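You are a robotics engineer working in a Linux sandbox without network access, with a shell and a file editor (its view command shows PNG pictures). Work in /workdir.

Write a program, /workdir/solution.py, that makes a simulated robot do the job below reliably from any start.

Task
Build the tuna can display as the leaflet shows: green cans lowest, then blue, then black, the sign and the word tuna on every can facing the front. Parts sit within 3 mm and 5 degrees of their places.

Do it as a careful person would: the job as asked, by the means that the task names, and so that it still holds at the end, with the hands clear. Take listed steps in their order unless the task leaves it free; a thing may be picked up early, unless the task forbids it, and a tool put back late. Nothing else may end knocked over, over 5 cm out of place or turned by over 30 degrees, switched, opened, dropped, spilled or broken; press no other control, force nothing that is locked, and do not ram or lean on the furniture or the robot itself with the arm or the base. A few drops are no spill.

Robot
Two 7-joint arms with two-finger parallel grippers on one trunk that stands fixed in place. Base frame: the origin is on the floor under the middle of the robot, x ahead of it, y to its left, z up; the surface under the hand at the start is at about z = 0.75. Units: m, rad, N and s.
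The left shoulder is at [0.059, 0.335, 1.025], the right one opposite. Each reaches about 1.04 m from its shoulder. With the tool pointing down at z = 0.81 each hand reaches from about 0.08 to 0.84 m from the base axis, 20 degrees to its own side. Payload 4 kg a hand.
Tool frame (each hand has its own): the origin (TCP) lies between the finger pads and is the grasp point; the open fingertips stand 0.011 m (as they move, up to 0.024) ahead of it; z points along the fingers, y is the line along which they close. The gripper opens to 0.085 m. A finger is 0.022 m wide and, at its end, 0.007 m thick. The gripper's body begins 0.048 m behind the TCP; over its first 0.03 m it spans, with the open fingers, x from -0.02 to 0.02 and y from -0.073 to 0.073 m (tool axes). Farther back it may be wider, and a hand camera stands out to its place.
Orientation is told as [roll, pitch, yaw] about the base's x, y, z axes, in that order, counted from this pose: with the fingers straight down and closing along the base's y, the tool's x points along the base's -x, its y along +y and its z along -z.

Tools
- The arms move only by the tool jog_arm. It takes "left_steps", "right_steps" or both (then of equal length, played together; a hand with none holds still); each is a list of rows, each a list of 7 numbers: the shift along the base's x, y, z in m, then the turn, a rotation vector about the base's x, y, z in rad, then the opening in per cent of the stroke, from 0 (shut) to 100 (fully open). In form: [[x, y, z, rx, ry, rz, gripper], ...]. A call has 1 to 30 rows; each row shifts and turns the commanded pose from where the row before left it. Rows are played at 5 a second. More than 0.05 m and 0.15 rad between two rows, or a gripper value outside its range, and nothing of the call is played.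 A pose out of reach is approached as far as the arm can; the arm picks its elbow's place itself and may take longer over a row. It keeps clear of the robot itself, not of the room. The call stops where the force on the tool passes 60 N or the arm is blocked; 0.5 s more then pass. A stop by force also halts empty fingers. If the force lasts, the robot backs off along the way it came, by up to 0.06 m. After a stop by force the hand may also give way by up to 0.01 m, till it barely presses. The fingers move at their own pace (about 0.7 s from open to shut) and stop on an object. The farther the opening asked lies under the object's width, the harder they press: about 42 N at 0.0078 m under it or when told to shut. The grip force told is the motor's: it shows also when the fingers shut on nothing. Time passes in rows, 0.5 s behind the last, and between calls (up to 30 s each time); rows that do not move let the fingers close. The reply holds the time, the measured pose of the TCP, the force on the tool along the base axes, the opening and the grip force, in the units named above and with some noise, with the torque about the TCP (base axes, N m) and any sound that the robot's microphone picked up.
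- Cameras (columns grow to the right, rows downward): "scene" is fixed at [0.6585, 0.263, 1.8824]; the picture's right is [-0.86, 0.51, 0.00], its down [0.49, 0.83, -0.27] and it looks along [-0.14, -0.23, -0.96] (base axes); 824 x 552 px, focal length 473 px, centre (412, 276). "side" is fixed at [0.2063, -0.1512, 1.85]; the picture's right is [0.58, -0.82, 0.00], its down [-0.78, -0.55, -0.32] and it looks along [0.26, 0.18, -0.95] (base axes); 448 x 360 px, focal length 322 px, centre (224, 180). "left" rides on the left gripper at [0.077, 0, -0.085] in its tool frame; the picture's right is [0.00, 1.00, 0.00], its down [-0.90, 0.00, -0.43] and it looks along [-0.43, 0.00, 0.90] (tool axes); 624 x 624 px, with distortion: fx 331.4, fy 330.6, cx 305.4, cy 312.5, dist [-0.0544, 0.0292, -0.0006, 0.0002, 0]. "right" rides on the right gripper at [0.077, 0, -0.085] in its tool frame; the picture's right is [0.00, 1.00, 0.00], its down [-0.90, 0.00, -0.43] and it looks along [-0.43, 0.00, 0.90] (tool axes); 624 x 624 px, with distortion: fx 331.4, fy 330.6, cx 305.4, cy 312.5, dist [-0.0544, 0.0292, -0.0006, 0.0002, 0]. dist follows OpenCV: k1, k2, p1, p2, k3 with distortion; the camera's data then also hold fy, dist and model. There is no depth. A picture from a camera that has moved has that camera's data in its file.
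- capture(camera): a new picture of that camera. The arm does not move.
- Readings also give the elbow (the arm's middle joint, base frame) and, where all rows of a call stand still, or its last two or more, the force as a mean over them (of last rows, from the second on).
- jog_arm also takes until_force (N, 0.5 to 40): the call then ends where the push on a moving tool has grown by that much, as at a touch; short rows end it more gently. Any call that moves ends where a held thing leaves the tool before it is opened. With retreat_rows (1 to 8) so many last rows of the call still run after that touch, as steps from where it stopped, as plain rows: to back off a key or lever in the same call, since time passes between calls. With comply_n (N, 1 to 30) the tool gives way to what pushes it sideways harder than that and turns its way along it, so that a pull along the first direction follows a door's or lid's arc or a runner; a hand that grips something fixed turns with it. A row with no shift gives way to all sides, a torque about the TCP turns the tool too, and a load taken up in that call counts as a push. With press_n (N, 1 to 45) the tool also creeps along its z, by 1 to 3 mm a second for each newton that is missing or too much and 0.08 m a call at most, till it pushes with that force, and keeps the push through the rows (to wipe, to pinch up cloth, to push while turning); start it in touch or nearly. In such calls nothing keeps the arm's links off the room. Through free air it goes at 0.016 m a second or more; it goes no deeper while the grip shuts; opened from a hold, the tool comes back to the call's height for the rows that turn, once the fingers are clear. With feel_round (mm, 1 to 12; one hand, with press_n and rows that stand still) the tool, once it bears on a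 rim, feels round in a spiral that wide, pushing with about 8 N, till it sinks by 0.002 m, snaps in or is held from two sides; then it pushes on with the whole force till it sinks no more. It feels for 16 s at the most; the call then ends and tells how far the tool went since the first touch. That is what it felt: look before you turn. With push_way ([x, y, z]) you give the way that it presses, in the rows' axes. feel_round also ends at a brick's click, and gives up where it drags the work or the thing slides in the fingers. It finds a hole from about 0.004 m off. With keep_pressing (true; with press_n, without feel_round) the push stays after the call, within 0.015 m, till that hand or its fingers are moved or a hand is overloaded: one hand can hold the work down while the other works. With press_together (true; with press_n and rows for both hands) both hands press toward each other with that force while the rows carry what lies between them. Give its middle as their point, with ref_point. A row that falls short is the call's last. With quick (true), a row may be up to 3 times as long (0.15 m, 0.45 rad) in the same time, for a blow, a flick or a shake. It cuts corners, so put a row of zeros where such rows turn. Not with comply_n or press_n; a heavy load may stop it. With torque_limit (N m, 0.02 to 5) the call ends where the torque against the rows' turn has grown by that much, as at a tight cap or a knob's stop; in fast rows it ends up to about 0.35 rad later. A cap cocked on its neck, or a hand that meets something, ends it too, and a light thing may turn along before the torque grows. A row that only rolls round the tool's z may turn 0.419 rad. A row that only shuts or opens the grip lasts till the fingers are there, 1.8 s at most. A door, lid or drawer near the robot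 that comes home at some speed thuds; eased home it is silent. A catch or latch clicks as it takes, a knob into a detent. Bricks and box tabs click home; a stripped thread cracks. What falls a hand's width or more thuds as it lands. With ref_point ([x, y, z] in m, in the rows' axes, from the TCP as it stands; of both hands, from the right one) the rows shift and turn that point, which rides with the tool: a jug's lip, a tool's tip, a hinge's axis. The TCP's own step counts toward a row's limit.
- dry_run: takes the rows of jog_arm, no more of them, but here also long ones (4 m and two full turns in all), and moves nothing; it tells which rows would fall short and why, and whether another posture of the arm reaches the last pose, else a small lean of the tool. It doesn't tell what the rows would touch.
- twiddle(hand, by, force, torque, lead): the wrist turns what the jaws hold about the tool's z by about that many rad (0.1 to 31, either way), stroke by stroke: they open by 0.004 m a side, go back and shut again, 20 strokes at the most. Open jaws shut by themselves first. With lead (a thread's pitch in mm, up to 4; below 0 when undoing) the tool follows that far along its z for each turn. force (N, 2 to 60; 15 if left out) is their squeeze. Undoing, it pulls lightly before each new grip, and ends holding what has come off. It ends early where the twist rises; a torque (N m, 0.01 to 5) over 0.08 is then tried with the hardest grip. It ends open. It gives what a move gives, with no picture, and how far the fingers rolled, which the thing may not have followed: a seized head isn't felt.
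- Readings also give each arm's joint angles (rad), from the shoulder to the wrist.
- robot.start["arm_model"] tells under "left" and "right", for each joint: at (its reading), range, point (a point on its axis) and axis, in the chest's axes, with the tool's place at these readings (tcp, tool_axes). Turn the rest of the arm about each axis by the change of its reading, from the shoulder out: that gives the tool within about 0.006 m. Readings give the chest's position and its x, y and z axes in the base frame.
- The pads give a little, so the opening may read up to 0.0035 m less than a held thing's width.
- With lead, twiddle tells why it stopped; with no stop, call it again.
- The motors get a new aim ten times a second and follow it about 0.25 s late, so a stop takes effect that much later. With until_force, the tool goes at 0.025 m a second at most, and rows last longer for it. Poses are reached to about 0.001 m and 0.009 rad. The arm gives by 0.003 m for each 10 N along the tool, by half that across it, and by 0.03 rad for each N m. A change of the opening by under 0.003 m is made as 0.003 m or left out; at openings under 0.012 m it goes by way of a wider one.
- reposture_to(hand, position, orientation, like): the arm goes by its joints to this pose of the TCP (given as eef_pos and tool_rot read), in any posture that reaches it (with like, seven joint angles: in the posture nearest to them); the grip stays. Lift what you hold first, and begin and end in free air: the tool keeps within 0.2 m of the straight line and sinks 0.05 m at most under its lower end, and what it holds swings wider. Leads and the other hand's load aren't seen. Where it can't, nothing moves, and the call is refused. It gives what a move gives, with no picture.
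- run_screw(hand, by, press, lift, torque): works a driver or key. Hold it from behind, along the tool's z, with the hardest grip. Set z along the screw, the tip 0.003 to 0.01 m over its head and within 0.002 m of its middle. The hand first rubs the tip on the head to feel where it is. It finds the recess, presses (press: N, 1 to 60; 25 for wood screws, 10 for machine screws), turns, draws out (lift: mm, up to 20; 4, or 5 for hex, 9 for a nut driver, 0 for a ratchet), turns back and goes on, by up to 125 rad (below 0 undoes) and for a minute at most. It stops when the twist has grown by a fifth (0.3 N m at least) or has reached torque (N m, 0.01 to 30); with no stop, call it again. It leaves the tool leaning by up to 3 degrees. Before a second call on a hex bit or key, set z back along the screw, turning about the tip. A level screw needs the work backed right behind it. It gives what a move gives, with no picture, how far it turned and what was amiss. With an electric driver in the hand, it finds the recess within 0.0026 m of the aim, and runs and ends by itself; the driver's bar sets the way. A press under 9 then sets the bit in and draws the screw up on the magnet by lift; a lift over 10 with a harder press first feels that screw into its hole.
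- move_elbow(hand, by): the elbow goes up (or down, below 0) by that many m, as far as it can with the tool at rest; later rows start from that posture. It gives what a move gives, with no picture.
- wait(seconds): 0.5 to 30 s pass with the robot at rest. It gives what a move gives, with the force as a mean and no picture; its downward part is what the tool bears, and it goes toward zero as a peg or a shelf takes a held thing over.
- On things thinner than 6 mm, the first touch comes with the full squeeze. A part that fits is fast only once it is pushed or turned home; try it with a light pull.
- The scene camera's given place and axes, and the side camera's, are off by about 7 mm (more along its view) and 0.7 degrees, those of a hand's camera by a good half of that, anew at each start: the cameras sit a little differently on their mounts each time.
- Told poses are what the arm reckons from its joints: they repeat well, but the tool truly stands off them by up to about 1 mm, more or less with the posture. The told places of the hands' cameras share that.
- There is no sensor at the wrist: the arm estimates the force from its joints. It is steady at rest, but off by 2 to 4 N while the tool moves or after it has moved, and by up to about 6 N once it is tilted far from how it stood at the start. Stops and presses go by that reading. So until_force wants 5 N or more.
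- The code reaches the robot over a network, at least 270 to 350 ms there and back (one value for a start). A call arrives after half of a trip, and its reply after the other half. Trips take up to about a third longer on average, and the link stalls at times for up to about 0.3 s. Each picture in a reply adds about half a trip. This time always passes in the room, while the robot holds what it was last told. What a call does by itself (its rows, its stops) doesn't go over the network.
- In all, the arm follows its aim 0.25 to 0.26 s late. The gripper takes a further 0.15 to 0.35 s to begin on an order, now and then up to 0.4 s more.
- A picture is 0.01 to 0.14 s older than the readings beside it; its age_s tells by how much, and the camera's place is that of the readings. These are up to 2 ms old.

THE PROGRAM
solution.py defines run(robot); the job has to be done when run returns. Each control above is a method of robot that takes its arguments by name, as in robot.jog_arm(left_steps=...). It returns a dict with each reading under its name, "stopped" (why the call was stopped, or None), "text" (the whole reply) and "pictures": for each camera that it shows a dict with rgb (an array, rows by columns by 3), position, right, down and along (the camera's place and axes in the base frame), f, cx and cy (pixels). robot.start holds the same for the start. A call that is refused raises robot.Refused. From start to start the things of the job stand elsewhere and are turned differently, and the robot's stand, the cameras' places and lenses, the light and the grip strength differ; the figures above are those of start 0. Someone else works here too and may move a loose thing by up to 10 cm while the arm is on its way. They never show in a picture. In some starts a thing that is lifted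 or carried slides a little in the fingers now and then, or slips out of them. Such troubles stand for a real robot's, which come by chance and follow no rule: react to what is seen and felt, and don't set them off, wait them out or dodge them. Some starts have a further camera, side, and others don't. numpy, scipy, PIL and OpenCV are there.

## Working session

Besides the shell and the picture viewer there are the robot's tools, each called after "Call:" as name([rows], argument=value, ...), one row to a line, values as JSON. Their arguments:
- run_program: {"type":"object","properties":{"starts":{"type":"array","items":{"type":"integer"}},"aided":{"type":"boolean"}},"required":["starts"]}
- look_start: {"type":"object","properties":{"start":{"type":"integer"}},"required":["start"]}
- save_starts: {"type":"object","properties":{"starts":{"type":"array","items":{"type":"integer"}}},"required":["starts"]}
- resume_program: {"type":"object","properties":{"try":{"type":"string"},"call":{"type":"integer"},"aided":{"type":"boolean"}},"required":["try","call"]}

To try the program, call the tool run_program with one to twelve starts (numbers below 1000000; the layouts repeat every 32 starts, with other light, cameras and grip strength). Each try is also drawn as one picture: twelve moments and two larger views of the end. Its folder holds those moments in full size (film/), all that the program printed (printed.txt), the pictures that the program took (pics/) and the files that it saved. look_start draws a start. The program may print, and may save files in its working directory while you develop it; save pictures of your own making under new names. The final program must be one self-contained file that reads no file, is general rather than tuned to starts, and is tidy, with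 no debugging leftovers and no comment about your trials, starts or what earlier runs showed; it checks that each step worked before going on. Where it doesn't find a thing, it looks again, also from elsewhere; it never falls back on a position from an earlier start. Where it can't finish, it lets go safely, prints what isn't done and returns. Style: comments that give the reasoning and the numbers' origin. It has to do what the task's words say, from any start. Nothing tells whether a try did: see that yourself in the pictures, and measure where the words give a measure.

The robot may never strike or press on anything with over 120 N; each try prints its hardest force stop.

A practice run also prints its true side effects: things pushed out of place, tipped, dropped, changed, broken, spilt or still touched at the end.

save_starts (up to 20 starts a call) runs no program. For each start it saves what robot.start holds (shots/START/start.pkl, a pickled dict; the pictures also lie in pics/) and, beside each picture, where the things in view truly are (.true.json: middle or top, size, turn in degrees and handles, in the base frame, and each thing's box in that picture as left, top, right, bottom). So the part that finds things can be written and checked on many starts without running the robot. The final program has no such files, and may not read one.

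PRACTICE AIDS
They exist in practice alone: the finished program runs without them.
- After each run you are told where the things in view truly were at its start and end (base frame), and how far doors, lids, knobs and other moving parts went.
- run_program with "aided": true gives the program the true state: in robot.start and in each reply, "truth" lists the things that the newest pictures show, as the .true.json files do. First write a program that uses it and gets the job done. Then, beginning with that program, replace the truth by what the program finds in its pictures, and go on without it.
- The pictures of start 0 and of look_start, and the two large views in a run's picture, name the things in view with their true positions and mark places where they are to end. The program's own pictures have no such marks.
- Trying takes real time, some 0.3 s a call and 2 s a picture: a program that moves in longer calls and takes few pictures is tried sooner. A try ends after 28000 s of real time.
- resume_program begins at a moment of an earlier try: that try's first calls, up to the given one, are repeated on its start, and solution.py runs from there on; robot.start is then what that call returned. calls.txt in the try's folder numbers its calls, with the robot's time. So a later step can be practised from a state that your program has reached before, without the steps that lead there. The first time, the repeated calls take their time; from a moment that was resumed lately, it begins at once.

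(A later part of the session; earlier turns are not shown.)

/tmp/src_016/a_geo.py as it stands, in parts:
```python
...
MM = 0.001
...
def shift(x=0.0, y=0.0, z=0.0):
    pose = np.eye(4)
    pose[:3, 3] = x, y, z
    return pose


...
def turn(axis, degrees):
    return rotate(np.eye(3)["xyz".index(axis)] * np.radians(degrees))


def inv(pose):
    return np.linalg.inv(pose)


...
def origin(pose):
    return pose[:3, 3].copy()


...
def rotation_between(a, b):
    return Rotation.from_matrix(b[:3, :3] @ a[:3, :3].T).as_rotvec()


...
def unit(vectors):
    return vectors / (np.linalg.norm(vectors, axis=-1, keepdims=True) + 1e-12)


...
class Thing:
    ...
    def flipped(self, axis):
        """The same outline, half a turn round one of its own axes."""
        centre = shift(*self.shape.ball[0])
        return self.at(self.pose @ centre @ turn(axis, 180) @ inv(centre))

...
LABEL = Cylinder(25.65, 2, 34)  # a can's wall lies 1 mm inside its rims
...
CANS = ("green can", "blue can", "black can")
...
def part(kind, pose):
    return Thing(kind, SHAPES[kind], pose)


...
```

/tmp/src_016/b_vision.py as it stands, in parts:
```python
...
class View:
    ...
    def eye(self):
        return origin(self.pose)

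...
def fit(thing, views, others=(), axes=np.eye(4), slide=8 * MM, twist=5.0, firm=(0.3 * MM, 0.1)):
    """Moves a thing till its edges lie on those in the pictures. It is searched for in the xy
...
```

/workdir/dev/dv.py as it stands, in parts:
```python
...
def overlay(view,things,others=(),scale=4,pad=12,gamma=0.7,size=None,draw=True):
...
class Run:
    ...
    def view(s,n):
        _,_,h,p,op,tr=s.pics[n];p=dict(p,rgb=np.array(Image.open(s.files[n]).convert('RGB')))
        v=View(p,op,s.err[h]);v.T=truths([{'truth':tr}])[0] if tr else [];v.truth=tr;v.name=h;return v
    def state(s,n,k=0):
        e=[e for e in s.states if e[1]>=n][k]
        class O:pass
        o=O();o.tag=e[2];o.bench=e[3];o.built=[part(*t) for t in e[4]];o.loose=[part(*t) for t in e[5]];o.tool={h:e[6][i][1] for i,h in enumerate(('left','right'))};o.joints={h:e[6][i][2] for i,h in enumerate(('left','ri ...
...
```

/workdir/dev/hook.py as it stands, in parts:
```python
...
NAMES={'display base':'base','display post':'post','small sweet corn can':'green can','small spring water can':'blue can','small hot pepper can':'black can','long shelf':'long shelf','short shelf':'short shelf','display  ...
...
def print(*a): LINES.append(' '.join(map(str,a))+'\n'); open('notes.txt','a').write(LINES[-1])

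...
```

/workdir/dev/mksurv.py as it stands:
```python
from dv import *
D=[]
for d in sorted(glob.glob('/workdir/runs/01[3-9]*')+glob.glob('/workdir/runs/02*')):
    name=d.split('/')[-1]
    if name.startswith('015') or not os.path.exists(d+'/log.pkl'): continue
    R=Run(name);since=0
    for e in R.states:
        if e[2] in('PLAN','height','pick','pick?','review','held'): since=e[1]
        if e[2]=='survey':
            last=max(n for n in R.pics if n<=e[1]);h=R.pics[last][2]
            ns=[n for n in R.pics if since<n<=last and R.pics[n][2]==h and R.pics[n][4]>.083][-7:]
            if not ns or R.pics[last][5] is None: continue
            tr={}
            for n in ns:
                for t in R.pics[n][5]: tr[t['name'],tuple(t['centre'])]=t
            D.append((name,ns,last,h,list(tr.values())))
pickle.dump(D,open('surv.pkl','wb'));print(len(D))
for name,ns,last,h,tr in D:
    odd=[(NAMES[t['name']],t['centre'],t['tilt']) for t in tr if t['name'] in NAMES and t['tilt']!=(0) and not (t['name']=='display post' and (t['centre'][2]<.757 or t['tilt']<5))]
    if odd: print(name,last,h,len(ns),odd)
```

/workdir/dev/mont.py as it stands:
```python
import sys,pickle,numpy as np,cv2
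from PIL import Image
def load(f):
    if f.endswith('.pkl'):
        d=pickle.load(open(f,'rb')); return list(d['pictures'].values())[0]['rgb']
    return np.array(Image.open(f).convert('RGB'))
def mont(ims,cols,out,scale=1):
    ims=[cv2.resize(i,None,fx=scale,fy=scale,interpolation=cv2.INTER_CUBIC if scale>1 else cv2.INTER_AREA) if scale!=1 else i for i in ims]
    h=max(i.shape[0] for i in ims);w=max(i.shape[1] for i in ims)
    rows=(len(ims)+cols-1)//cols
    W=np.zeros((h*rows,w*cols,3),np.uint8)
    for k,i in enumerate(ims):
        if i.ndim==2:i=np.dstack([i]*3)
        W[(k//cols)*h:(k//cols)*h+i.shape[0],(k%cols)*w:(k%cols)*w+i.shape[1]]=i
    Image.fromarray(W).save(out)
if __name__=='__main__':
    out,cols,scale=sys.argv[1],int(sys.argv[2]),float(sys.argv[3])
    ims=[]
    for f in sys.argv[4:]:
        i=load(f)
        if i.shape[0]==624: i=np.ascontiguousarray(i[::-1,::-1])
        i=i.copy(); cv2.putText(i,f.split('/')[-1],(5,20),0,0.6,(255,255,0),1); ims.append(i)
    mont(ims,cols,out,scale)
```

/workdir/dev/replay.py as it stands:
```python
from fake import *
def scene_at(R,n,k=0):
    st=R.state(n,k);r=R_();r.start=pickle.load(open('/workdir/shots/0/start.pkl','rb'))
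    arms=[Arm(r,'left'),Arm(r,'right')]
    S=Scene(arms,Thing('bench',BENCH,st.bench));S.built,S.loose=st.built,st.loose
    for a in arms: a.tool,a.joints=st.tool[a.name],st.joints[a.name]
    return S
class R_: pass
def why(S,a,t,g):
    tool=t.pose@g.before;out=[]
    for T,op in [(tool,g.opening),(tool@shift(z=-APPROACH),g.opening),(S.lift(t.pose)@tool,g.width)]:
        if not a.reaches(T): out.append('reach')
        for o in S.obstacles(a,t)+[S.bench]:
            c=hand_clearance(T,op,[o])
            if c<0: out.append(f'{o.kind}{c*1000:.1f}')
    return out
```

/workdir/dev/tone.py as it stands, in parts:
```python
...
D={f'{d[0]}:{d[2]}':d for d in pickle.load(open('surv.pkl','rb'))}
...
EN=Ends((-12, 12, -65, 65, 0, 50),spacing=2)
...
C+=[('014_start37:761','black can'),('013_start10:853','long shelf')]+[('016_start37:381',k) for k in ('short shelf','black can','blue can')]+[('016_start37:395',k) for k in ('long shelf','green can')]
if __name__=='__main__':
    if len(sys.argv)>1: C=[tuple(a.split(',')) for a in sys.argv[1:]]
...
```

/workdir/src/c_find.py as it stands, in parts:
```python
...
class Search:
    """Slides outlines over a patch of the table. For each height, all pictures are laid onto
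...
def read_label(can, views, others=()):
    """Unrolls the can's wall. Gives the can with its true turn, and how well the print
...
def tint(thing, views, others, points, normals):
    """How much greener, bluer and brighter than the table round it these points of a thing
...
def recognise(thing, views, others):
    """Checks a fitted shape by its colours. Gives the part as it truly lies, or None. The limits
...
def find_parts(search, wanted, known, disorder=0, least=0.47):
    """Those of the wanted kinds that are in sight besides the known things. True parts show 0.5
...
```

Call:
run_program(starts=[32,4,5,8], aided=true)

```text
start 32: the program ran to its end; ended at 2474 s after 961 calls; force stops 0; side effects: mini corn on the floor; picture: runs/018_start32/film.png
truly, at the start (base frame, m): display base middle [0.558, 0.018, 0.772], turned -96.0 degrees; display post middle [0.718, -0.433, 0.756], turned -101.0 degrees; small sweet corn can middle [0.508, 0.219, 0.769], turned -64.0 degrees; small sweet corn can middle [0.533, 0.336, 0.769], turned -112.0 degrees; small sweet corn can middle [0.61, 0.234, 0.769], turned -121.0 degrees; small sweet corn can middle [0.637, 0.336, 0.769], turned -93.0 degrees; long shelf middle [0.748, 0.364, 0.755], turned -89.0 degrees; small spring water can middle [0.524, -0.197, 0.769], turned 173.0 degrees; small spring water can middle [0.501, -0.27, 0.769], turned 3.0 degrees; small spring water can middle [0.519, -0.391, 0.769], turned -41.0 degrees; short shelf middle [0.729, -0.31, 0.755], turned -90.0 degrees; small hot pepper can middle [0.615, -0.208, 0.769], turned -54.0 degrees; small hot pepper can middle [0.607, -0.328, 0.769], turned -100.0 degrees; display sign middle [0.82, -0.295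, 0.775], turned -85.0 degrees; leaflet middle [0.766, 0.01, 0.883], turned -90.0 degrees
truly, at the end (base frame, m): display base middle [0.558, 0.018, 0.772], turned -96.0 degrees; display post middle [0.592, 0.015, 0.846], turned 84.0 degrees; small sweet corn can middle [0.302, 0.063, 0.019], turned -42.0 degrees; small sweet corn can middle [0.542, 0.049, 0.783], turned -95.0 degrees; small sweet corn can middle [0.536, -0.01, 0.783], turned -95.0 degrees; small sweet corn can middle [0.531, -0.07, 0.783], turned -96.0 degrees; long shelf middle [0.748, 0.364, 0.755], turned -89.0 degrees; small spring water can middle [0.524, -0.197, 0.769], turned 173.0 degrees; small spring water can middle [0.501, -0.27, 0.769], turned 3.0 degrees; small spring water can middle [0.519, -0.391, 0.769], turned -41.0 degrees; short shelf middle [0.729, -0.31, 0.755], turned -90.0 degrees; small hot pepper can middle [0.615, -0.208, 0.769], turned -54.0 degrees; small hot pepper can middle [0.607, -0.328, 0.769], turned -100.0 degrees; display sign middle [0.82, -0.295, 0.775], turned -85.0 degrees
NG ['green can']
   MISSING ['green can']
   MISSING ['green can']
   MISSING ['green can']
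There is no green can that a hand can bring.
   MISSING ['green can']
   MISSING ['green can']
   MISSING ['green can']
   MISSING ['green can']
   MISSING ['green can']
There is no green can that a hand can bring.
   MISSING ['green can']
   MISSING ['green can']
   MISSING ['green can']
   MISSING ['green can']
   MISSING ['green can']
Not done: There is no green can that a hand can bring. Still to be placed: green can, long shelf, blue can, blue can, blue can, short shelf, black can, black can, sign
 calls 961 t 2474.1 cpu 923 MB 320

start 4: the program ran to its end; ended at 2087 s after 819 calls; force stops 0; side effects: none; picture: runs/018_start4/film.png
truly, at the start (base frame, m): display base middle [0.6, -0.051, 0.772], turned -88.0 degrees; display post middle [0.663, -0.506, 0.756], turned -98.0 degrees; small sweet corn can middle [0.578, 0.167, 0.769], turned -62.0 degrees; small sweet corn can middle [0.567, 0.284, 0.769], turned -117.0 degrees; small sweet corn can middle [0.666, 0.17, 0.769], turned -128.0 degrees; small sweet corn can middle [0.663, 0.27, 0.769], turned -65.0 degrees; long shelf middle [0.796, 0.326, 0.755], turned 74.0 degrees; small spring water can middle [0.57, -0.25, 0.769], turned -125.0 degrees; small spring water can middle [0.586, -0.335, 0.769], turned -76.0 degrees; small spring water can middle [0.611, -0.42, 0.769], turned -24.0 degrees; short shelf middle [0.797, -0.366, 0.755], turned -97.0 degrees; small hot pepper can middle [0.666, -0.25, 0.769], turned -57.0 degrees; small hot pepper can middle [0.671, -0.34, 0.769], turned -98.0 degrees; display sign middle [0.885, -0.352, 0.775], turned 92.0 degrees; leaflet middle [0.816, -0.04, 0.883], turned -90.0 degrees
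truly, at the end (base frame, m): display base middle [0.6, -0.051, 0.772], turned -88.0 degrees; display post middle [0.635, -0.05, 0.846], turned 92.0 degrees; small sweet corn can middle [0.584, -0.082, 0.783], turned -89.0 degrees; small sweet corn can middle [0.585, -0.141, 0.783], turned -87.0 degrees; small sweet corn can middle [0.58, 0.039, 0.783], turned -87.0 degrees; small sweet corn can middle [0.581, -0.021, 0.783], turned -87.0 degrees; long shelf middle [0.194, -0.062, 0.051], turned -136.0 degrees; small spring water can middle [0.57, -0.25, 0.769], turned -125.0 degrees; small spring water can middle [0.586, -0.335, 0.769], turned -76.0 degrees; small spring water can middle [0.611, -0.42, 0.769], turned -24.0 degrees; short shelf middle [0.797, -0.366, 0.755], turned -97.0 degrees; small hot pepper can middle [0.666, -0.25, 0.769], turned -57.0 degrees; small hot pepper can middle [0.671, -0.34, 0.769], turned -98.0 degrees; display sign middle [0.885, -0.352, 0.775], turned 92.0 degrees; corn wheel middle [0.334, 0.628, 0.767], turned 101.0 degrees; corn wheel middle [0.407, 0.628, 0.767], turned 104.0 degrees
ong shelf']
   MISSING ['long shelf']
   MISSING ['long shelf']
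   MISSING ['long shelf']
There is no long shelf that a hand can bring.
   MISSING ['long shelf']
   MISSING ['long shelf']
   MISSING ['long shelf']
   MISSING ['long shelf']
   MISSING ['long shelf']
There is no long shelf that a hand can bring.
   MISSING ['long shelf']
   MISSING ['long shelf']
   MISSING ['long shelf']
   MISSING ['long shelf']
   MISSING ['long shelf']
Not done: There is no long shelf that a hand can bring. Still to be placed: long shelf, blue can, blue can, blue can, short shelf, black can, black can, sign
 calls 819 t 2086.8 cpu 939 MB 296

start 5: the program ran to its end; ended at 3271 s after 1348 calls; force stops 0; side effects: display shelf long was dropped, not set down; mini corn was dropped, not set down; picture: runs/018_start5/film.png
truly, at the start (base frame, m): display base middle [0.55, 0.017, 0.772], turned -81.0 degrees; display post middle [0.677, -0.432, 0.756], turned -79.0 degrees; small sweet corn can middle [0.531, 0.215, 0.769], turned -66.0 degrees; small sweet corn can middle [0.539, 0.312, 0.769], turned -110.0 degrees; small sweet corn can middle [0.616, 0.22, 0.769], turned -128.0 degrees; small sweet corn can middle [0.667, 0.351, 0.769], turned -84.0 degrees; long shelf middle [0.769, 0.365, 0.755], turned -88.0 degrees; small spring water can middle [0.534, -0.171, 0.769], turned -95.0 degrees; small spring water can middle [0.516, -0.261, 0.769], turned -71.0 degrees; small spring water can middle [0.538, -0.417, 0.769], turned -31.0 degrees; short shelf middle [0.736, -0.283, 0.755], turned -91.0 degrees; small hot pepper can middle [0.619, -0.184, 0.769], turned -54.0 degrees; small hot pepper can middle [0.609, -0.277, 0.769], turned -93.0 degrees; display sign middle [0.835, -0.347, 0.775], turned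 -89.0 degrees; leaflet middle [0.769, 0.024, 0.883], turned -90.0 degrees
truly, at the end (base frame, m): display base middle [0.55, 0.017, 0.772], turned -81.0 degrees; display post middle [0.584, 0.023, 0.846], turned 99.0 degrees; small sweet corn can middle [0.536, -0.015, 0.783], turned -82.0 degrees; small sweet corn can middle [0.546, -0.075, 0.783], turned -82.0 degrees; small sweet corn can middle [0.528, 0.043, 0.783], turned -82.0 degrees; small sweet corn can middle [0.518, 0.104, 0.783], turned -80.0 degrees; long shelf middle [0.551, 0.018, 0.807], turned -82.0 degrees; small spring water can middle [0.533, 0.015, 0.828], turned -82.0 degrees; small spring water can middle [0.54, -0.205, 0.769], turned 68.0 degrees; small spring water can middle [0.543, -0.043, 0.828], turned -82.0 degrees; short shelf middle [0.736, -0.283, 0.755], turned -91.0 degrees; small hot pepper can middle [0.619, -0.184, 0.769], turned -54.0 degrees; small hot pepper can middle [0.609, -0.277, 0.769], turned -93.0 degrees; display sign middle [0.835, -0.347, 0.775], turned -89.0 degrees
P 960 blue can 9 14
dropped
   MISSING ['blue can']
   MISSING ['blue can']
   MISSING ['blue can']
   MISSING ['blue can']
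   MISSING ['blue can']
There is no blue can that a hand can bring.
   MISSING ['blue can']
   MISSING ['blue can']
   MISSING ['blue can']
   MISSING ['blue can']
   MISSING ['blue can']
There is no blue can that a hand can bring.
   MISSING ['blue can']
   MISSING ['blue can']
   MISSING ['blue can']
   MISSING ['blue can']
   MISSING ['blue can']
Not done: There is no blue can that a hand can bring. Still to be placed: blue can, short shelf, black can, black can, sign
 calls 1348 t 3271.0 cpu 1140 MB 318

start 8: the program ran to its end; ended at 2033 s after 816 calls; force stops 0; side effects: none; picture: runs/018_start8/film.png
truly, at the start (base frame, m): display base middle [0.563, -0.045, 0.772], turned -76.0 degrees; display post middle [0.668, -0.5, 0.756], turned -79.0 degrees; small sweet corn can middle [0.513, 0.161, 0.769], turned -65.0 degrees; small sweet corn can middle [0.524, 0.279, 0.769], turned -124.0 degrees; small sweet corn can middle [0.613, 0.169, 0.769], turned -131.0 degrees; small sweet corn can middle [0.614, 0.306, 0.769], turned -62.0 degrees; long shelf middle [0.718, 0.314, 0.755], turned -89.0 degrees; small spring water can middle [0.531, -0.245, 0.769], turned -117.0 degrees; small spring water can middle [0.536, -0.335, 0.769], turned -76.0 degrees; small spring water can middle [0.527, -0.425, 0.769], turned -38.0 degrees; short shelf middle [0.736, -0.367, 0.755], turned -87.0 degrees; small hot pepper can middle [0.616, -0.25, 0.769], turned -57.0 degrees; small hot pepper can middle [0.618, -0.374, 0.769], turned -98.0 degrees; display sign middle [0.827, -0.393, 0.775], turned -93.0 degrees; leaflet middle [0.772, -0.056, 0.883], turned -90.0 degrees
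truly, at the end (base frame, m): display base middle [0.563, -0.045, 0.772], turned -76.0 degrees; display post middle [0.596, -0.037, 0.846], turned 104.0 degrees; small sweet corn can middle [0.552, -0.079, 0.783], turned -76.0 degrees; small sweet corn can middle [0.566, -0.137, 0.783], turned -76.0 degrees; small sweet corn can middle [0.537, -0.02, 0.783], turned -75.0 degrees; small sweet corn can middle [0.523, 0.037, 0.783], turned -76.0 degrees; long shelf middle [0.588, 0.04, 0.787], turned -108.0 degrees; small spring water can middle [0.531, -0.245, 0.769], turned -117.0 degrees; small spring water can middle [0.536, -0.335, 0.769], turned -76.0 degrees; small spring water can middle [0.527, -0.425, 0.769], turned -38.0 degrees; short shelf middle [0.736, -0.367, 0.755], turned -87.0 degrees; small hot pepper can middle [0.616, -0.25, 0.769], turned -57.0 degrees; small hot pepper can middle [0.618, -0.374, 0.769], turned -98.0 degrees; display sign middle [0.827, -0.393, 0.775], turned -93.0 degrees; corn wheel middle [0.357, 0.628, 0.767], turned 104.0 degrees; corn wheel middle [0.284, 0.628, 0.767], turned 101.0 degrees
ong shelf']
   MISSING ['long shelf']
   MISSING ['long shelf']
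   MISSING ['long shelf']
There is no long shelf that a hand can bring.
   MISSING ['long shelf']
   MISSING ['long shelf']
   MISSING ['long shelf']
   MISSING ['long shelf']
   MISSING ['long shelf']
There is no long shelf that a hand can bring.
   MISSING ['long shelf']
   MISSING ['long shelf']
   MISSING ['long shelf']
   MISSING ['long shelf']
   MISSING ['long shelf']
Not done: There is no long shelf that a hand can bring. Still to be placed: long shelf, blue can, blue can, blue can, short shelf, black can, black can, sign
 calls 816 t 2032.6 cpu 978 MB 313
```

```bash
cd /workdir; cat dev/tsurv.out; for s in 32 4 5 8; do echo == $s; grep -v "^[0-9]" runs/018_start$s/notes.txt | cut -c1-120 | uniq -c | head -40; done
```

```text
013_start10 74 OFF long shelf [ 2.1 -2.4  0.7] -1 tilt0 OFF green can [2.9 0.1 0. ] 1 tilt0
013_start10 189 OFF long shelf [ 2.2 -2.   0.6] -1 tilt0
013_start10 276 OFF long shelf [ 2.2 -1.9  0.6] -1 tilt0
013_start12 92 OFF sign [ 2.8 -1.8 -0. ] -2 tilt0
013_start12 122 OFF sign [ 2.7 -1.9  0. ] -2 tilt0
013_start12 644 OFF sign [ 3.5 -2.   0. ] -2 tilt0
013_start36 74 FALSE post [0.82 0.56 0.76]
013_start37 74 FALSE post [0.77 0.61 0.76]
013_start37 92 OFF sign [ 1.  -3.5 -0.1] -3 tilt0
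013_start37 110 OFF sign [-2.2 -2.2 -0.2] -0 tilt0
013_start39 1205 FALSE sign [0.68 0.26 0.78]
013_start39 1260 FALSE sign [0.68 0.26 0.77]
013_start39 1315 FALSE sign [0.68 0.26 0.78]
013_start39 1429 FALSE sign [0.68 0.26 0.78]
013_start39 1372 FALSE sign [0.68 0.26 0.78]
013_start39 1486 FALSE sign [0.68 0.26 0.78]
013_start39 1542 FALSE sign [0.68 0.26 0.78]
013_start39 1597 FALSE sign [0.68 0.26 0.78]
014_start10 74 OFF long shelf [ 1.9 -2.4  0.7] -1 tilt0
014_start11 110 MISS display sign [0.821, -0.299, 0.775] tilt0
014_start11 174 FALSE post [0.74 0.6  0.76]
014_start11 190 FALSE post [0.53 0.6  0.76]
014_start36 74 FALSE post [0.82 0.56 0.76]
014_start37 92 OFF sign [-2.3 -1.7 -0.2] -0 tilt0
014_start37 148 OFF short shelf [-3.7 -0.8  0.2] -1 tilt0 MISS display sign [0.834, -0.347, 0.775] tilt0
014_start37 110 MISS display sign [0.834, -0.347, 0.775] tilt0
014_start37 761 OFF black can [ 2.4 -5.  -7. ] -7 tilt17 MISS display sign [0.834, -0.347, 0.775] tilt0
014_start37 1018 OFF sign [-2.4 -1.6 -0.2] -0 tilt0
014_start37 1056 OFF sign [-2.3 -1.6 -0.2] -0 tilt0
014_start9 70 FALSE post [0.82 0.71 0.76]
016_start36 74 FALSE post [0.82 0.56 0.76]
016_start37 74 FALSE post [0.77 0.61 0.76]
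016_start37 255 MISS small spring water can [0.534, -0.171, 0.769] tilt0 MISS display sign [0.491, -0.093, 0.781] tilt90
016_start37 287 MISS display sign [0.491, -0.093, 0.781] tilt90
016_start9 70 FALSE post [0.82 0.71 0.76]
e can [0.63 0.67 0.74 0.86]
k can [0.57 0.65 0.73 0.82]
n can [0.62 0.65 0.72 0.84]
post [0.9  0.91 0.94 0.97]
shelf [0.66 0.7  0.76 0.83]
sign [0.51 0.57 0.77 0.88]
time 19.276626452241935
== 32
      2    RETRY post
      1    STOP 193 stopped in row 8 (left hand): the held thing left the tool; the commanded pose is now the measured one stopp
      1    EXTRA 193 {'heard': 'thud, thud'}
      1    TESTDROP 194 green can 15 19
      1 dropped
      5    MISSING ['green can']
      1    TESTDROP 344 green can 13 16
      1 dropped
      1    STOP 348 stopped in row 2 (left hand): the held thing left the tool; the commanded pose is now the measured one stopp
      5    MISSING ['green can']
      1    SLID green can [-0.6 -0.9 -0.6] 5.4
      1 The green can has slid so that the hand has no room.
      5    MISSING ['green can']
      1 There is no green can that a hand can bring.
      5    MISSING ['green can']
      1 There is no green can that a hand can bring.
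      5    MISSING ['green can']
      1 Not done: There is no green can that a hand can bring. Still to be placed: green can, long shelf, blue can, blue can, bl
== 4
      1    TESTDROP 156 green can 8 13
      1 dropped
      1    TESTDROP 256 green can 10 11
      1 dropped
      1    EXTRA 452 {'heard': 'thud'}
      1    EXTRA 453 {'heard': 'thud'}
      1    TESTDROP 453 long shelf 18 19
      1 dropped
      5    MISSING ['long shelf']
      1 There is no long shelf that a hand can bring.
      5    MISSING ['long shelf']
      1 There is no long shelf that a hand can bring.
      5    MISSING ['long shelf']
      1 Not done: There is no long shelf that a hand can bring. Still to be placed: long shelf, blue can, blue can, blue can, sh
== 5
      1    EXTRA 164 {'heard': 'thud'}
      1    TESTDROP 165 green can 17 22
      1 dropped
      1    TESTDROP 267 green can 11 18
      1 dropped
      1    EXTRA 451 {'heard': 'thud'}
      1    TESTDROP 452 long shelf 12 22
      1 dropped
      1    EXTRA 550 {'heard': 'thud'}
      1    TESTDROP 551 long shelf 12 19
      1 dropped
      3    MISSING ['long shelf']
      1    EXTRA 757 {'heard': 'thud'}
      1    TESTDROP 758 blue can 11 16
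      1 dropped
      1    TESTDROP 861 blue can 10 12
      1 dropped
      1    STOP 919 stopped in row 4 (right hand): the held thing left the tool; the commanded pose is now the measured one stop
      1 The blue can didn't come up (stopped in row 4 (right hand): the held thing left the tool; the commanded pose is now the 
      1    STOP 920 stopped in row 1 (right hand): the held thing left the tool; the commanded pose is now the measured one stop
      1    TESTDROP 960 blue can 9 14
      1 dropped
      5    MISSING ['blue can']
      1 There is no blue can that a hand can bring.
      5    MISSING ['blue can']
      1 There is no blue can that a hand can bring.
      5    MISSING ['blue can']
      1 Not done: There is no blue can that a hand can bring. Still to be placed: blue can, short shelf, black can, black can, s
== 8
      1    TESTDROP 159 green can 14 15
      1 dropped
      1    STOP 160 stopped in row 2 (left hand): the held thing left the tool; the commanded pose is now the measured one stopp
      2    RETRY green can
      1    TESTDROP 282 green can 13 18
      1 dropped
      1    TESTDROP 443 long shelf 15 21
      1 dropped
      5    MISSING ['long shelf']
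      1 There is no long shelf that a hand can bring.
      5    MISSING ['long shelf']
      1 There is no long shelf that a hand can bring.
      5    MISSING ['long shelf']
      1 Not done: There is no long shelf that a hand can bring. Still to be placed: long shelf, blue can, blue can, blue can, sh
```

```bash
cd /workdir/dev && python3 mksurv.py > /dev/null; cat > t11.py <<'E'
from tone import *
def f(c):
    key,kind=c
    name,ns,last,h,tr=D[key];R=Run(name);V=[R.view(n) for n in ns];st=R.state(last);side=1 if h=='left' else -1
    x,y,_=origin(st.bench)
    lf=[t for t in tr if t['name']=='leaflet']
    if lf: st.leaflet.pose=shift(lf[0]['centre'][0]-0.0967,lf[0]['centre'][1],0.755)@turn('y',-60)
    se=Search(V,(x-.44,x+.02),sorted([y-.15*side,y+.62*side]),2*MM,[st.leaflet])
    K=[st.leaflet]+st.built+[t for t in st.loose if t.kind!=kind or kind in CANS]
    find_parts(se,[kind],K,0);out=[]
    for t,q in sorted(find_parts.fits,key=lambda p:-p[1])[:3]:
        r=recognise(t,V,K);out.append(f'q{q:.2f} {np.round(t.middle*1000)} {r and r.kind}')
        if kind=='sign':
            def patch(x,y,z,normal):
                points=np.array(list(itertools.product(*(np.arange(a,b+1)*MM for a,b in (x,y,z)))));return round(tint(t,V,K,points,np.array(normal))[1],2)
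            out[-1]+=f" ends{fit(replace(t,shape=EN),V,K,slide=MM,twist=0)[1]:.2f} "+str(np.array([patch((x,x),(-55,55),(8,42),[x/12,0,0]) for x in(-12,12)]+[patch((-8,8),(25,55),(z,z),[0,0,z/25-1]) for z in (0,50)]))
        if kind in CANS:
            wall = LABEL.wall(np.arange(0, 6.3, 0.1), np.arange(5, 32, 3)[:, None] * MM).reshape(-1, 3)
            out[-1]+=f' {tint(t, V, K, wall, unit(wall * [1, 1, 0]))} {[round(read_label(w,V,K)[1],2) for w in (t,t.flipped("x"))]}'
    print(key,[t['centre'] for t in tr if NAMES.get(t['name'])==kind][:3],'\n   '+'\n   '.join(out),flush=True)
if __name__=='__main__':
    C=[(k,'post') for k in '013_start36:74 013_start37:74 014_start11:174 014_start11:190 014_start9:70'.split()]+[(k,'sign') for k in '013_start39:1205 014_start11:110 014_start37:148 014_start37:110 014_start37:761'.split()]
    C+=[(k,'blue can') for k in D if k.startswith('018_start5:') and 960<int(k.split(':')[1])<1050 and D[k][3]=='right']
    if len(sys.argv)>1: C=[tuple(a.split(',')) for a in sys.argv[1:]]
    with Pool(2) as p: p.map(f,C,1)
E
OMP_NUM_THREADS=1 python3 t11.py; grep -A12 "TESTDROP 960" ../runs/018_start5/notes.txt | cut -c1-330
```

```text
013_start37:74 [[0.676, -0.432, 0.756]] 
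   q0.49 [771. 608. 756.] post
   q0.43 [836. 511. 756.] None
   q0.41 [436. 511. 756.] None
013_start36:74 [[0.663, -0.506, 0.756]] 
   q0.62 [485. 461. 756.] None
   q0.51 [885. 461. 756.] None
   q0.51 [820. 558. 756.] post
014_start11:190 [[0.71, -0.403, 0.756]] 
   q0.50 [770. 608. 756.] post
   q0.35 [538. 569. 756.] None
   q0.30 [770. 573. 756.] None
014_start11:174 [[0.71, -0.403, 0.756]] 
   q0.51 [771. 615. 756.] post
   q0.32 [770. 567. 756.] None
   q0.31 [835. 506. 756.] None
014_start9:70 [[0.779, -0.351, 0.756]] 
   q0.48 [821. 706. 756.] post
   q0.45 [821. 668. 756.] None
   q0.43 [885. 608. 756.] None
013_start39:1205 [] 
   q0.92 [677. 259. 775.] sign ends0.93 [-0.08  0.    0.    0.64]
   q0.27 [734. 208. 775.] sign ends0.53 [0.   0.15 0.   0.33]
   q0.25 [686. 129. 775.] None ends0.50 [-0.01  0.    0.   -0.  ]
014_start37:148 [[0.834, -0.347, 0.775]] 
   q0.46 [ 807. -346.  775.] None ends0.28 [-0.08  0.    0.   -0.03]
   q0.44 [ 836. -350.  775.] sign ends0.63 [-0.07  0.    0.    0.85]
   q0.23 [ 793. -490.  775.] None ends0.09 [0.   0.01 0.   0.02]
014_start11:110 [[0.821, -0.299, 0.775]] 
   q0.54 [ 796. -299.  775.] None ends0.39 [-0.13  0.    0.   -0.09]
   q0.49 [ 697. -296.  775.] None ends0.43 [0.05 0.   0.   0.04]
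   q0.43 [ 825. -300.  775.] sign ends0.73 [-0.1   0.    0.    0.78]
014_start37:761 [[0.834, -0.347, 0.775]] 
   q0.45 [ 807. -349.  775.] None ends0.31 [-0.08  0.    0.   -0.04]
   q0.45 [ 836. -350.  775.] sign ends0.66 [-0.07  0.    0.    0.85]
   q0.40 [ 849. -351.  775.] sign ends0.47 [0.06 0.   0.   0.74]
014_start37:110 [[0.834, -0.347, 0.775]] 
   q0.44 [ 837. -350.  775.] sign ends0.67 [-0.07  0.    0.    0.85]
   q0.44 [ 807. -346.  775.] None ends0.25 [-0.08  0.    0.   -0.04]
   q0.40 [ 849. -352.  775.] sign ends0.51 [0.09 0.   0.   0.74]
018_start5:997 [[0.533, 0.015, 0.828], [0.54, -0.205, 0.769], [0.538, -0.417, 0.769]] 
   q0.51 [ 541. -205.  769.] blue can [ 0.01  0.59 -0.49] [np.float64(0.23), np.float64(0.75)]
   q0.11 [642.  51. 769.] None [-0.   -0.   -0.01] [np.float64(0.16), np.float64(0.15)]
   q0.11 [ 812. -548.  769.] None [-0.01  0.15 -0.24] [np.float64(0.16), np.float64(0.19)]
018_start5:1032 [[0.533, 0.015, 0.828], [0.54, -0.205, 0.769], [0.538, -0.417, 0.769]] 
   q0.50 [ 541. -205.  769.] blue can [ 0.    0.53 -0.48] [np.float64(0.2), np.float64(0.77)]
   q0.12 [639.  71. 769.] None [ 0.   -0.01  0.01] [np.float64(0.28), np.float64(0.32)]
   q0.10 [ 798. -545.  769.] None [-0.    0.02 -0.06] [np.float64(0.19), np.float64(0.17)]
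   TESTDROP 960 blue can 9 14
dropped
981/981 t2193 base again 0.86 base err[0.4 0.6 -0.1] -0.4d
1000/997 t2221 survey black can err[0.2 -0.2 -0.2] 0.0d blue can err[0.7 0.2 -0.1] -1.0d short shelf err[0.5 0.1 -0.1] -0.4d black can err[0.5 0.5 0.2] 0.0d sign err[0.1 0.4 -0.1] -0.2d
   MISSING ['blue can']
1017/1017 t2269 survey
   MISSING ['blue can']
1032/1032 t2307 survey black can err[0.2 -0.2 -0.2] 0.0d blue can err[0.7 0.2 -0.1] -1.0d short shelf err[0.5 0.1 -0.1] -0.4d black can err[0.5 0.5 0.2] 0.0d sign err[0.1 0.4 -0.1] -0.2d
   MISSING ['blue can']
1047/1047 t2357 survey
   MISSING ['blue can']
1063/1063 t2408 survey black can err[0.2 -0.2 -0.2] 0.0d blue can err[0.7 0.2 -0.1] -1.0d short shelf err[0.5 0.1 -0.1] -0.4d black can err[0.5 0.5 0.2] 0.0d sign err[0.1 0.4 -0.1] -0.2d
   MISSING ['blue can']
```

```bash
cd /workdir/dev && python3 - <<'E'
from dv import *
R=Run('018_start5')
ns=[n for n in R.pics if 960<n<=997];print(ns)
t=part('blue can',shift(.5405,-.205,.75))
ims=[overlay(R.view(n),[t],size=330,draw=d,pad=20) for n in (ns[1],ns[4]) for d in (0,1)]
R=Run('018_start8');ns=[n for n in R.pics if 443<n<=500];print(ns,[(t['centre'],t['yaw'],t['tilt']) for t in R.pics[ns[2]][5] if 'long' in t['name']])
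ims+=[cv2.resize(np.ascontiguousarray((255*(R.view(n).rgb/255)**0.75).astype(np.uint8)[::-1,::-1]),(400,400)) for n in ns[1:5]]
mont(ims,4,'m.png',1)
E
grep -h "PLAN.*bench" ../runs/018*/notes.txt | cut -c1-100
```

```text
[963, 972, 976, 981, 985, 989, 993, 997]
[446, 455, 459, 464, 468, 472, 476, 480, 488, 492, 496, 500] [([0.588, 0.04, 0.787], -108.0, 30)]
411/409 t863 PLAN long shelf left bench 180.00 12.00 46.00
308/304 t676 PLAN green can left bench -15.00 18.00 53.00
509/507 t1114 PLAN long shelf left bench -0.00 28.00 46.00
661/659 t1509 PLAN long shelf left bench -0.00 20.00 46.00
```

View /workdir/dev/m.png

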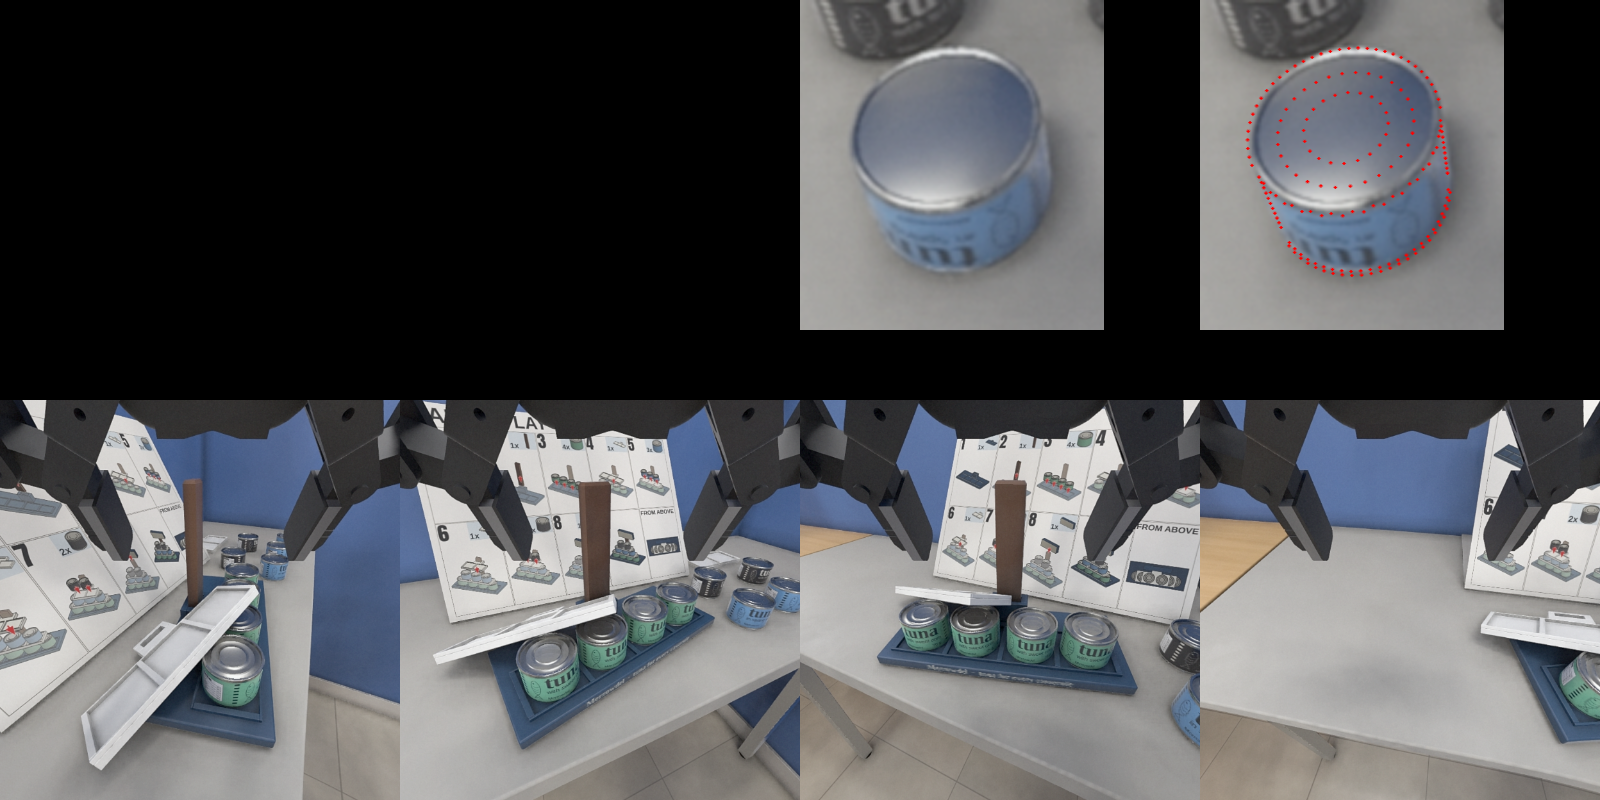

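```bash
cd /workdir && grep -B13 -A1 "RETRY post" runs/018_start32/notes.txt | cut -c1-130; echo; grep -B8 -A2 "SLID" runs/018_start32/notes.txt | cut -c1-130; echo; grep -B7 -A7 "RETRY green" runs/018_start8/notes.txt | cut -c1-130
```

```text
115/115 t227 support 0.88 base err[-0.2 1.2 0.0] 0.3d [-0.1 0.2 0.0][0.0 -0.1 -0.0]
115/115 t227 miss [1.9 0.3 2.7][0.3 2.6 -0.0]
118/118 t232 held 0.99 post err[-0.9 1.5 2.2] -0.1d tilt2 [2.3 -0.2 1.5][0.6 -2.5 -0.0]
118/118 t232 support 0.88 base err[-0.2 1.1 0.2] 0.3d [0.0 -0.1 0.3][0.0 -0.2 0.0]
118/118 t232 miss [-0.4 -0.1 -0.2][0.2 -1.6 -0.4]
121/121 t236 held 0.94 post err[-0.2 1.2 0.0] 0.4d [2.6 -0.2 -1.0][0.4 -0.5 0.0]
121/121 t236 support 0.87 base err[-0.3 1.0 0.3] 0.3d [-0.0 -0.1 0.3][0.0 -0.1 0.0]
121/121 t236 miss [0.3 -0.3 -2.4][-0.4 2.0 0.1]
124/124 t242 held 0.97 post err[-1.8 1.3 1.0] 0.4d tilt2 [1.6 -0.3 0.9][0.5 -3.5 -0.0]
125 stop stopped in row 7  [-0.6, 0.5, 0.0] -0.661
125/124 t245 down True [-0.6 0.5 0.0] [-0.2 0.2 6.8]
127/127 t247 held 0.95 post err[-1.6 1.4 1.2] -0.1d [1.9 -0.4 0.3][0.4 -0.5 -0.0]
127/127 t247 seat [-0.9 -0.1 29.8][0.2 2.3 -0.4]
   RETRY post
130/130 t251 held 0.99 post err[-0.6 1.2 2.0] -0.1d [3.1 -0.2 1.4][0.4 -0.6 -0.0]
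130/130 t251 support 0.87 base err[-0.3 1.3 -0.0] 0.3d [-0.1 0.2 0.0][0.1 -0.1 0.0]
130/130 t251 miss [-1.2 -0.4 20.8][0.2 2.1 -0.4]
133/133 t256 held 0.96 post err[-0.8 1.1 1.9] 0.4d tilt2 [2.5 -0.2 1.9][0.6 -2.4 0.0]
133/133 t256 support 0.86 base err[-0.4 1.2 0.2] 0.3d [-0.1 -0.1 0.3][0.1 -0.1 -0.0]
133/133 t256 miss [-0.5 0.6 0.5][-0.2 -1.6 0.1]
136/136 t261 held 0.99 post err[-0.5 1.2 2.0] 0.3d tilt1 [2.2 -0.3 1.2][0.6 -2.8 0.0]
136/136 t261 support 0.86 base err[-0.4 1.2 -0.0] 0.3d [0.0 0.0 0.1][0.1 -0.1 0.0]
136/136 t261 miss [0.0 -0.4 -0.2][0.3 -0.3 0.0]
137 stop stopped in row 5  [-0.2, -1.4, 1.9] -0.658
137/136 t264 down True [-0.2 -1.4 1.9] [-0.2 -0.3 7.2]
139/139 t266 held 0.97 post err[-1.5 1.4 1.7] 0.3d [2.3 -0.3 1.3][0.6 -3.0 -0.0]
139/139 t266 seat [0.1 -0.1 31.5][0.2 -0.6 0.0]
   RETRY post
142/142 t270 held 0.97 post err[0.3 1.4 1.6] 0.2d [2.9 -0.0 1.4][0.5 -0.6 -0.1]

539/539 t1294 miss [0.2 -0.2 0.4][0.4 0.2 0.1]
540/539 t1298 down False [-0.7 -0.1 2.6] [-0.7 0.4 1.5]
542/542 t1299 held 9 green can err[0.1 -1.4 0.4] -0.9d [0.3 -0.4 0.2][0.4 -0.1 0.6]
542/542 t1299 seat [-0.4 0.3 0.1][0.1 0.1 -0.0]
548/542 t1316 PLAN green can left base 90.00 18.00 53.00
558/558 t1336 pick 0.66 green can err[-0.2 -1.6 0.7] 1.0d
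559/558 t1340 gripped 52.80 [1.0 0.1 0.5]
564/564 t1350 held 9 green can err[-1.0 -0.3 0.6] 0.8d [-0.6 -0.9 -0.6][-0.3 0.1 -5.3]
   SLID green can [-0.6 -0.9 -0.6] 5.4
564/564 t1350 support 0.85 base err[-0.7 -1.7 0.6] 0.2d [-0.0 -0.2 0.5][-0.0 0.0 0.1]
The green can has slid so that the hand has no room.

240/240 t511 held 9 green can err[0.5 0.1 -0.2] -0.3d tilt2 [-0.2 -0.3 0.1][-0.5 0.2 -0.3]
240/240 t511 support 0.83 base err[-0.9 0.5 0.2] -0.1d [0.1 0.1 0.8][0.3 -0.1 -0.0]
240/240 t511 miss [-0.4 0.1 -0.3][-0.0 0.5 -0.1]
241 stop stopped in row 6  [-1.3, -2.8, 0.7] 0.545
241/240 t514 down True [-1.3 -2.8 0.7] [-0.3 0.2 4.1]
243/243 t516 held 9 green can err[0.3 0.6 0.5] -0.2d tilt2 [-0.5 0.1 0.3][-0.3 0.1 -0.3]
243/243 t516 seat [-0.2 0.8 3.4][0.3 -0.3 -0.0]
   RETRY green can
246/246 t520 held 9 green can err[-0.5 -0.0 -0.1] -0.3d tilt2 [-0.4 -0.4 0.1][-0.4 0.1 -0.4]
246/246 t520 support 0.83 base err[-1.0 0.6 -0.0] -0.1d [-0.0 0.1 0.5][0.2 -0.1 0.0]
246/246 t520 miss [-1.0 -1.0 20.0][0.0 -0.1 -0.2]
249/249 t524 held 9 green can err[-0.4 0.2 0.7] -0.8d tilt2 [-0.3 -0.2 0.4][-0.5 0.1 -0.3]
249/249 t524 support 0.84 base err[-1.0 0.5 0.2] -0.1d [-0.0 -0.1 0.7][0.3 -0.1 0.0]
249/249 t524 miss [0.3 0.0 -0.4][-0.1 -0.1 0.3]
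250/249 t528 down False [-1.2 -2.5 5.8] [0.3 0.7 5.0]
252/252 t529 held 9 green can err[-0.1 0.7 0.1] -0.2d tilt2 [-0.3 -0.2 0.4][-0.4 0.1 -0.3]
252/252 t529 seat [0.9 0.5 4.0][0.0 -0.7 -0.1]
   RETRY green can
255/255 t533 held 9 green can err[0.0 0.4 0.6] -0.4d tilt2 [-0.4 -0.1 0.2][-0.5 -0.0 -0.4]
255/255 t533 support 0.84 base err[-1.0 0.7 0.1] -0.1d [0.0 0.1 0.6][0.2 -0.1 -0.0]
255/255 t533 miss [1.5 1.9 15.5][-0.1 -0.2 -0.2]
258/258 t537 held 9 green can err[0.4 0.3 0.8] -0.2d tilt2 [-0.1 -0.1 0.3][-0.4 0.0 -0.3]
258/258 t537 support 0.84 base err[-0.9 0.6 0.3] -0.1d [0.0 -0.1 0.8][0.3 -0.1 0.0]
258/258 t537 miss [0.2 0.2 -0.3][0.2 0.2 -0.1]
259/258 t541 down False [-1.9 -1.3 4.3] [0.5 0.4 2.0]
```

```bash
cd /workdir/dev && sed -n '/PLAN post/,/^115.*held/p' ../runs/018_start32/notes.txt | cut -c1-130; cat > tpost.py <<'E'
from replay import *
R=Run('018_start32');ims=[]
c=[e for e in R.states if e[2]=='centred'][0];held=inv(c[7][0][1])@c[6][1][1]
for n in (115,118,121,124,130,133,136):
    v=R.view(n);st=R.state(n);pose=st.tool['right']@inv(held);g=part('post',pose);K=st.built;pads=v.tool@turn('x',90)
    F=[fit(g,[v],K,pose,1.5*MM,1,(MM,.7))]+[fit(g,[v],K,pads,5*MM*k,3*k,(.5*MM,.4)) for k in (1,2,3)]
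    print(n,*[f'{q:.2f}{origin(inv(pose)@f.pose)*1000}{np.degrees(rotation_between(np.eye(4),inv(pose)@f.pose))[1]:.1f} |' for f,q in F])
    if n in (118,121): ims+=[overlay(v,[g],size=600),overlay(v,[st.found[0]],size=600)]
mont(ims,4,'m.png',1)
E
python3 tpost.py
```

```text
94/92 t185 PLAN post right base -0.00 48.00 30.00
104/104 t206 pick 0.90 post err[-0.2 0.2 0.5] 0.4d
105/104 t209 gripped 30.00 [0.4 -0.7 1.0]
107/107 t211 centred 0.92 post err[0.3 -0.1 0.6] 0.4d [-0.7 0.3 -0.7][-0.4 0.3 -0.1]
112/112 t222 held 0.97 post err[-1.9 1.1 0.0] -0.3d tilt2 [1.9 -0.3 -0.7][0.5 -3.6 -0.0]
112/112 t222 support 0.89 base err[-0.1 1.0 0.1] 0.3d [0.1 1.4 0.2][0.1 -0.1 0.0]
112/112 t222 miss [0.6 -0.1 20.8][0.0 -3.2 0.4]
115/115 t227 held 0.95 post err[-0.5 1.6 1.8] 0.3d tilt1 [2.9 -0.1 1.4][0.4 -0.6 -0.1]
115 0.95[ 2.9  -0.08  1.44]-0.6 | 0.97[ 2.22 -0.15  0.05]-2.4 | 0.97[ 2.13 -0.15 -0.15]-2.6 | 0.97[ 2.11 -0.15 -0.19]-2.7 |
118 0.92[ 2.67 -0.12 -0.98]-0.3 | 0.99[ 2.31 -0.22  1.55]-2.5 | 0.97[ 2.61 -0.15 -4.99]-2.6 | 0.98[ 2.6  -0.15 -4.6 ]-2.6 |
121 0.94[ 2.58 -0.22 -0.96]-0.5 | 0.97[ 2.24 -0.29  1.35]-2.4 | 0.97[ 2.18 -0.29  1.19]-2.6 | 0.97[ 2.17 -0.29  1.16]-2.6 |
124 0.85[ 1.7  -0.38 -0.26]-0.2 | 0.97[ 1.63 -0.32  0.93]-3.5 | 0.95[ 0.53 -0.21 -0.1 ]-5.2 | 0.94[ 0.77 -0.23  0.12]-4.8 |
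130 0.99[ 3.07 -0.17  1.41]-0.6 | 0.94[ 2.6  -0.17 -5.85]-2.3 | 0.94[ 1.97 -0.12 -6.35]-3.2 | 0.94[ 1.82 -0.11 -6.49]-3.4 |
133 0.81[ 1.75 -0.22  0.01]-0.3 | 0.96[ 2.46 -0.21  1.94]-2.4 | 0.85[ 2.38 -0.2   0.44]-2.6 | 0.96[ 2.37 -0.22  1.75]-2.6 |
136 0.89[ 2.75 -0.17 -0.96]-0.4 | 0.99[ 2.2  -0.28  1.2 ]-2.8 | 0.99[ 2.54 -0.22 -5.01]-2.9 | 0.99[ 2.54 -0.21 -5.8 ]-2.8 |
```

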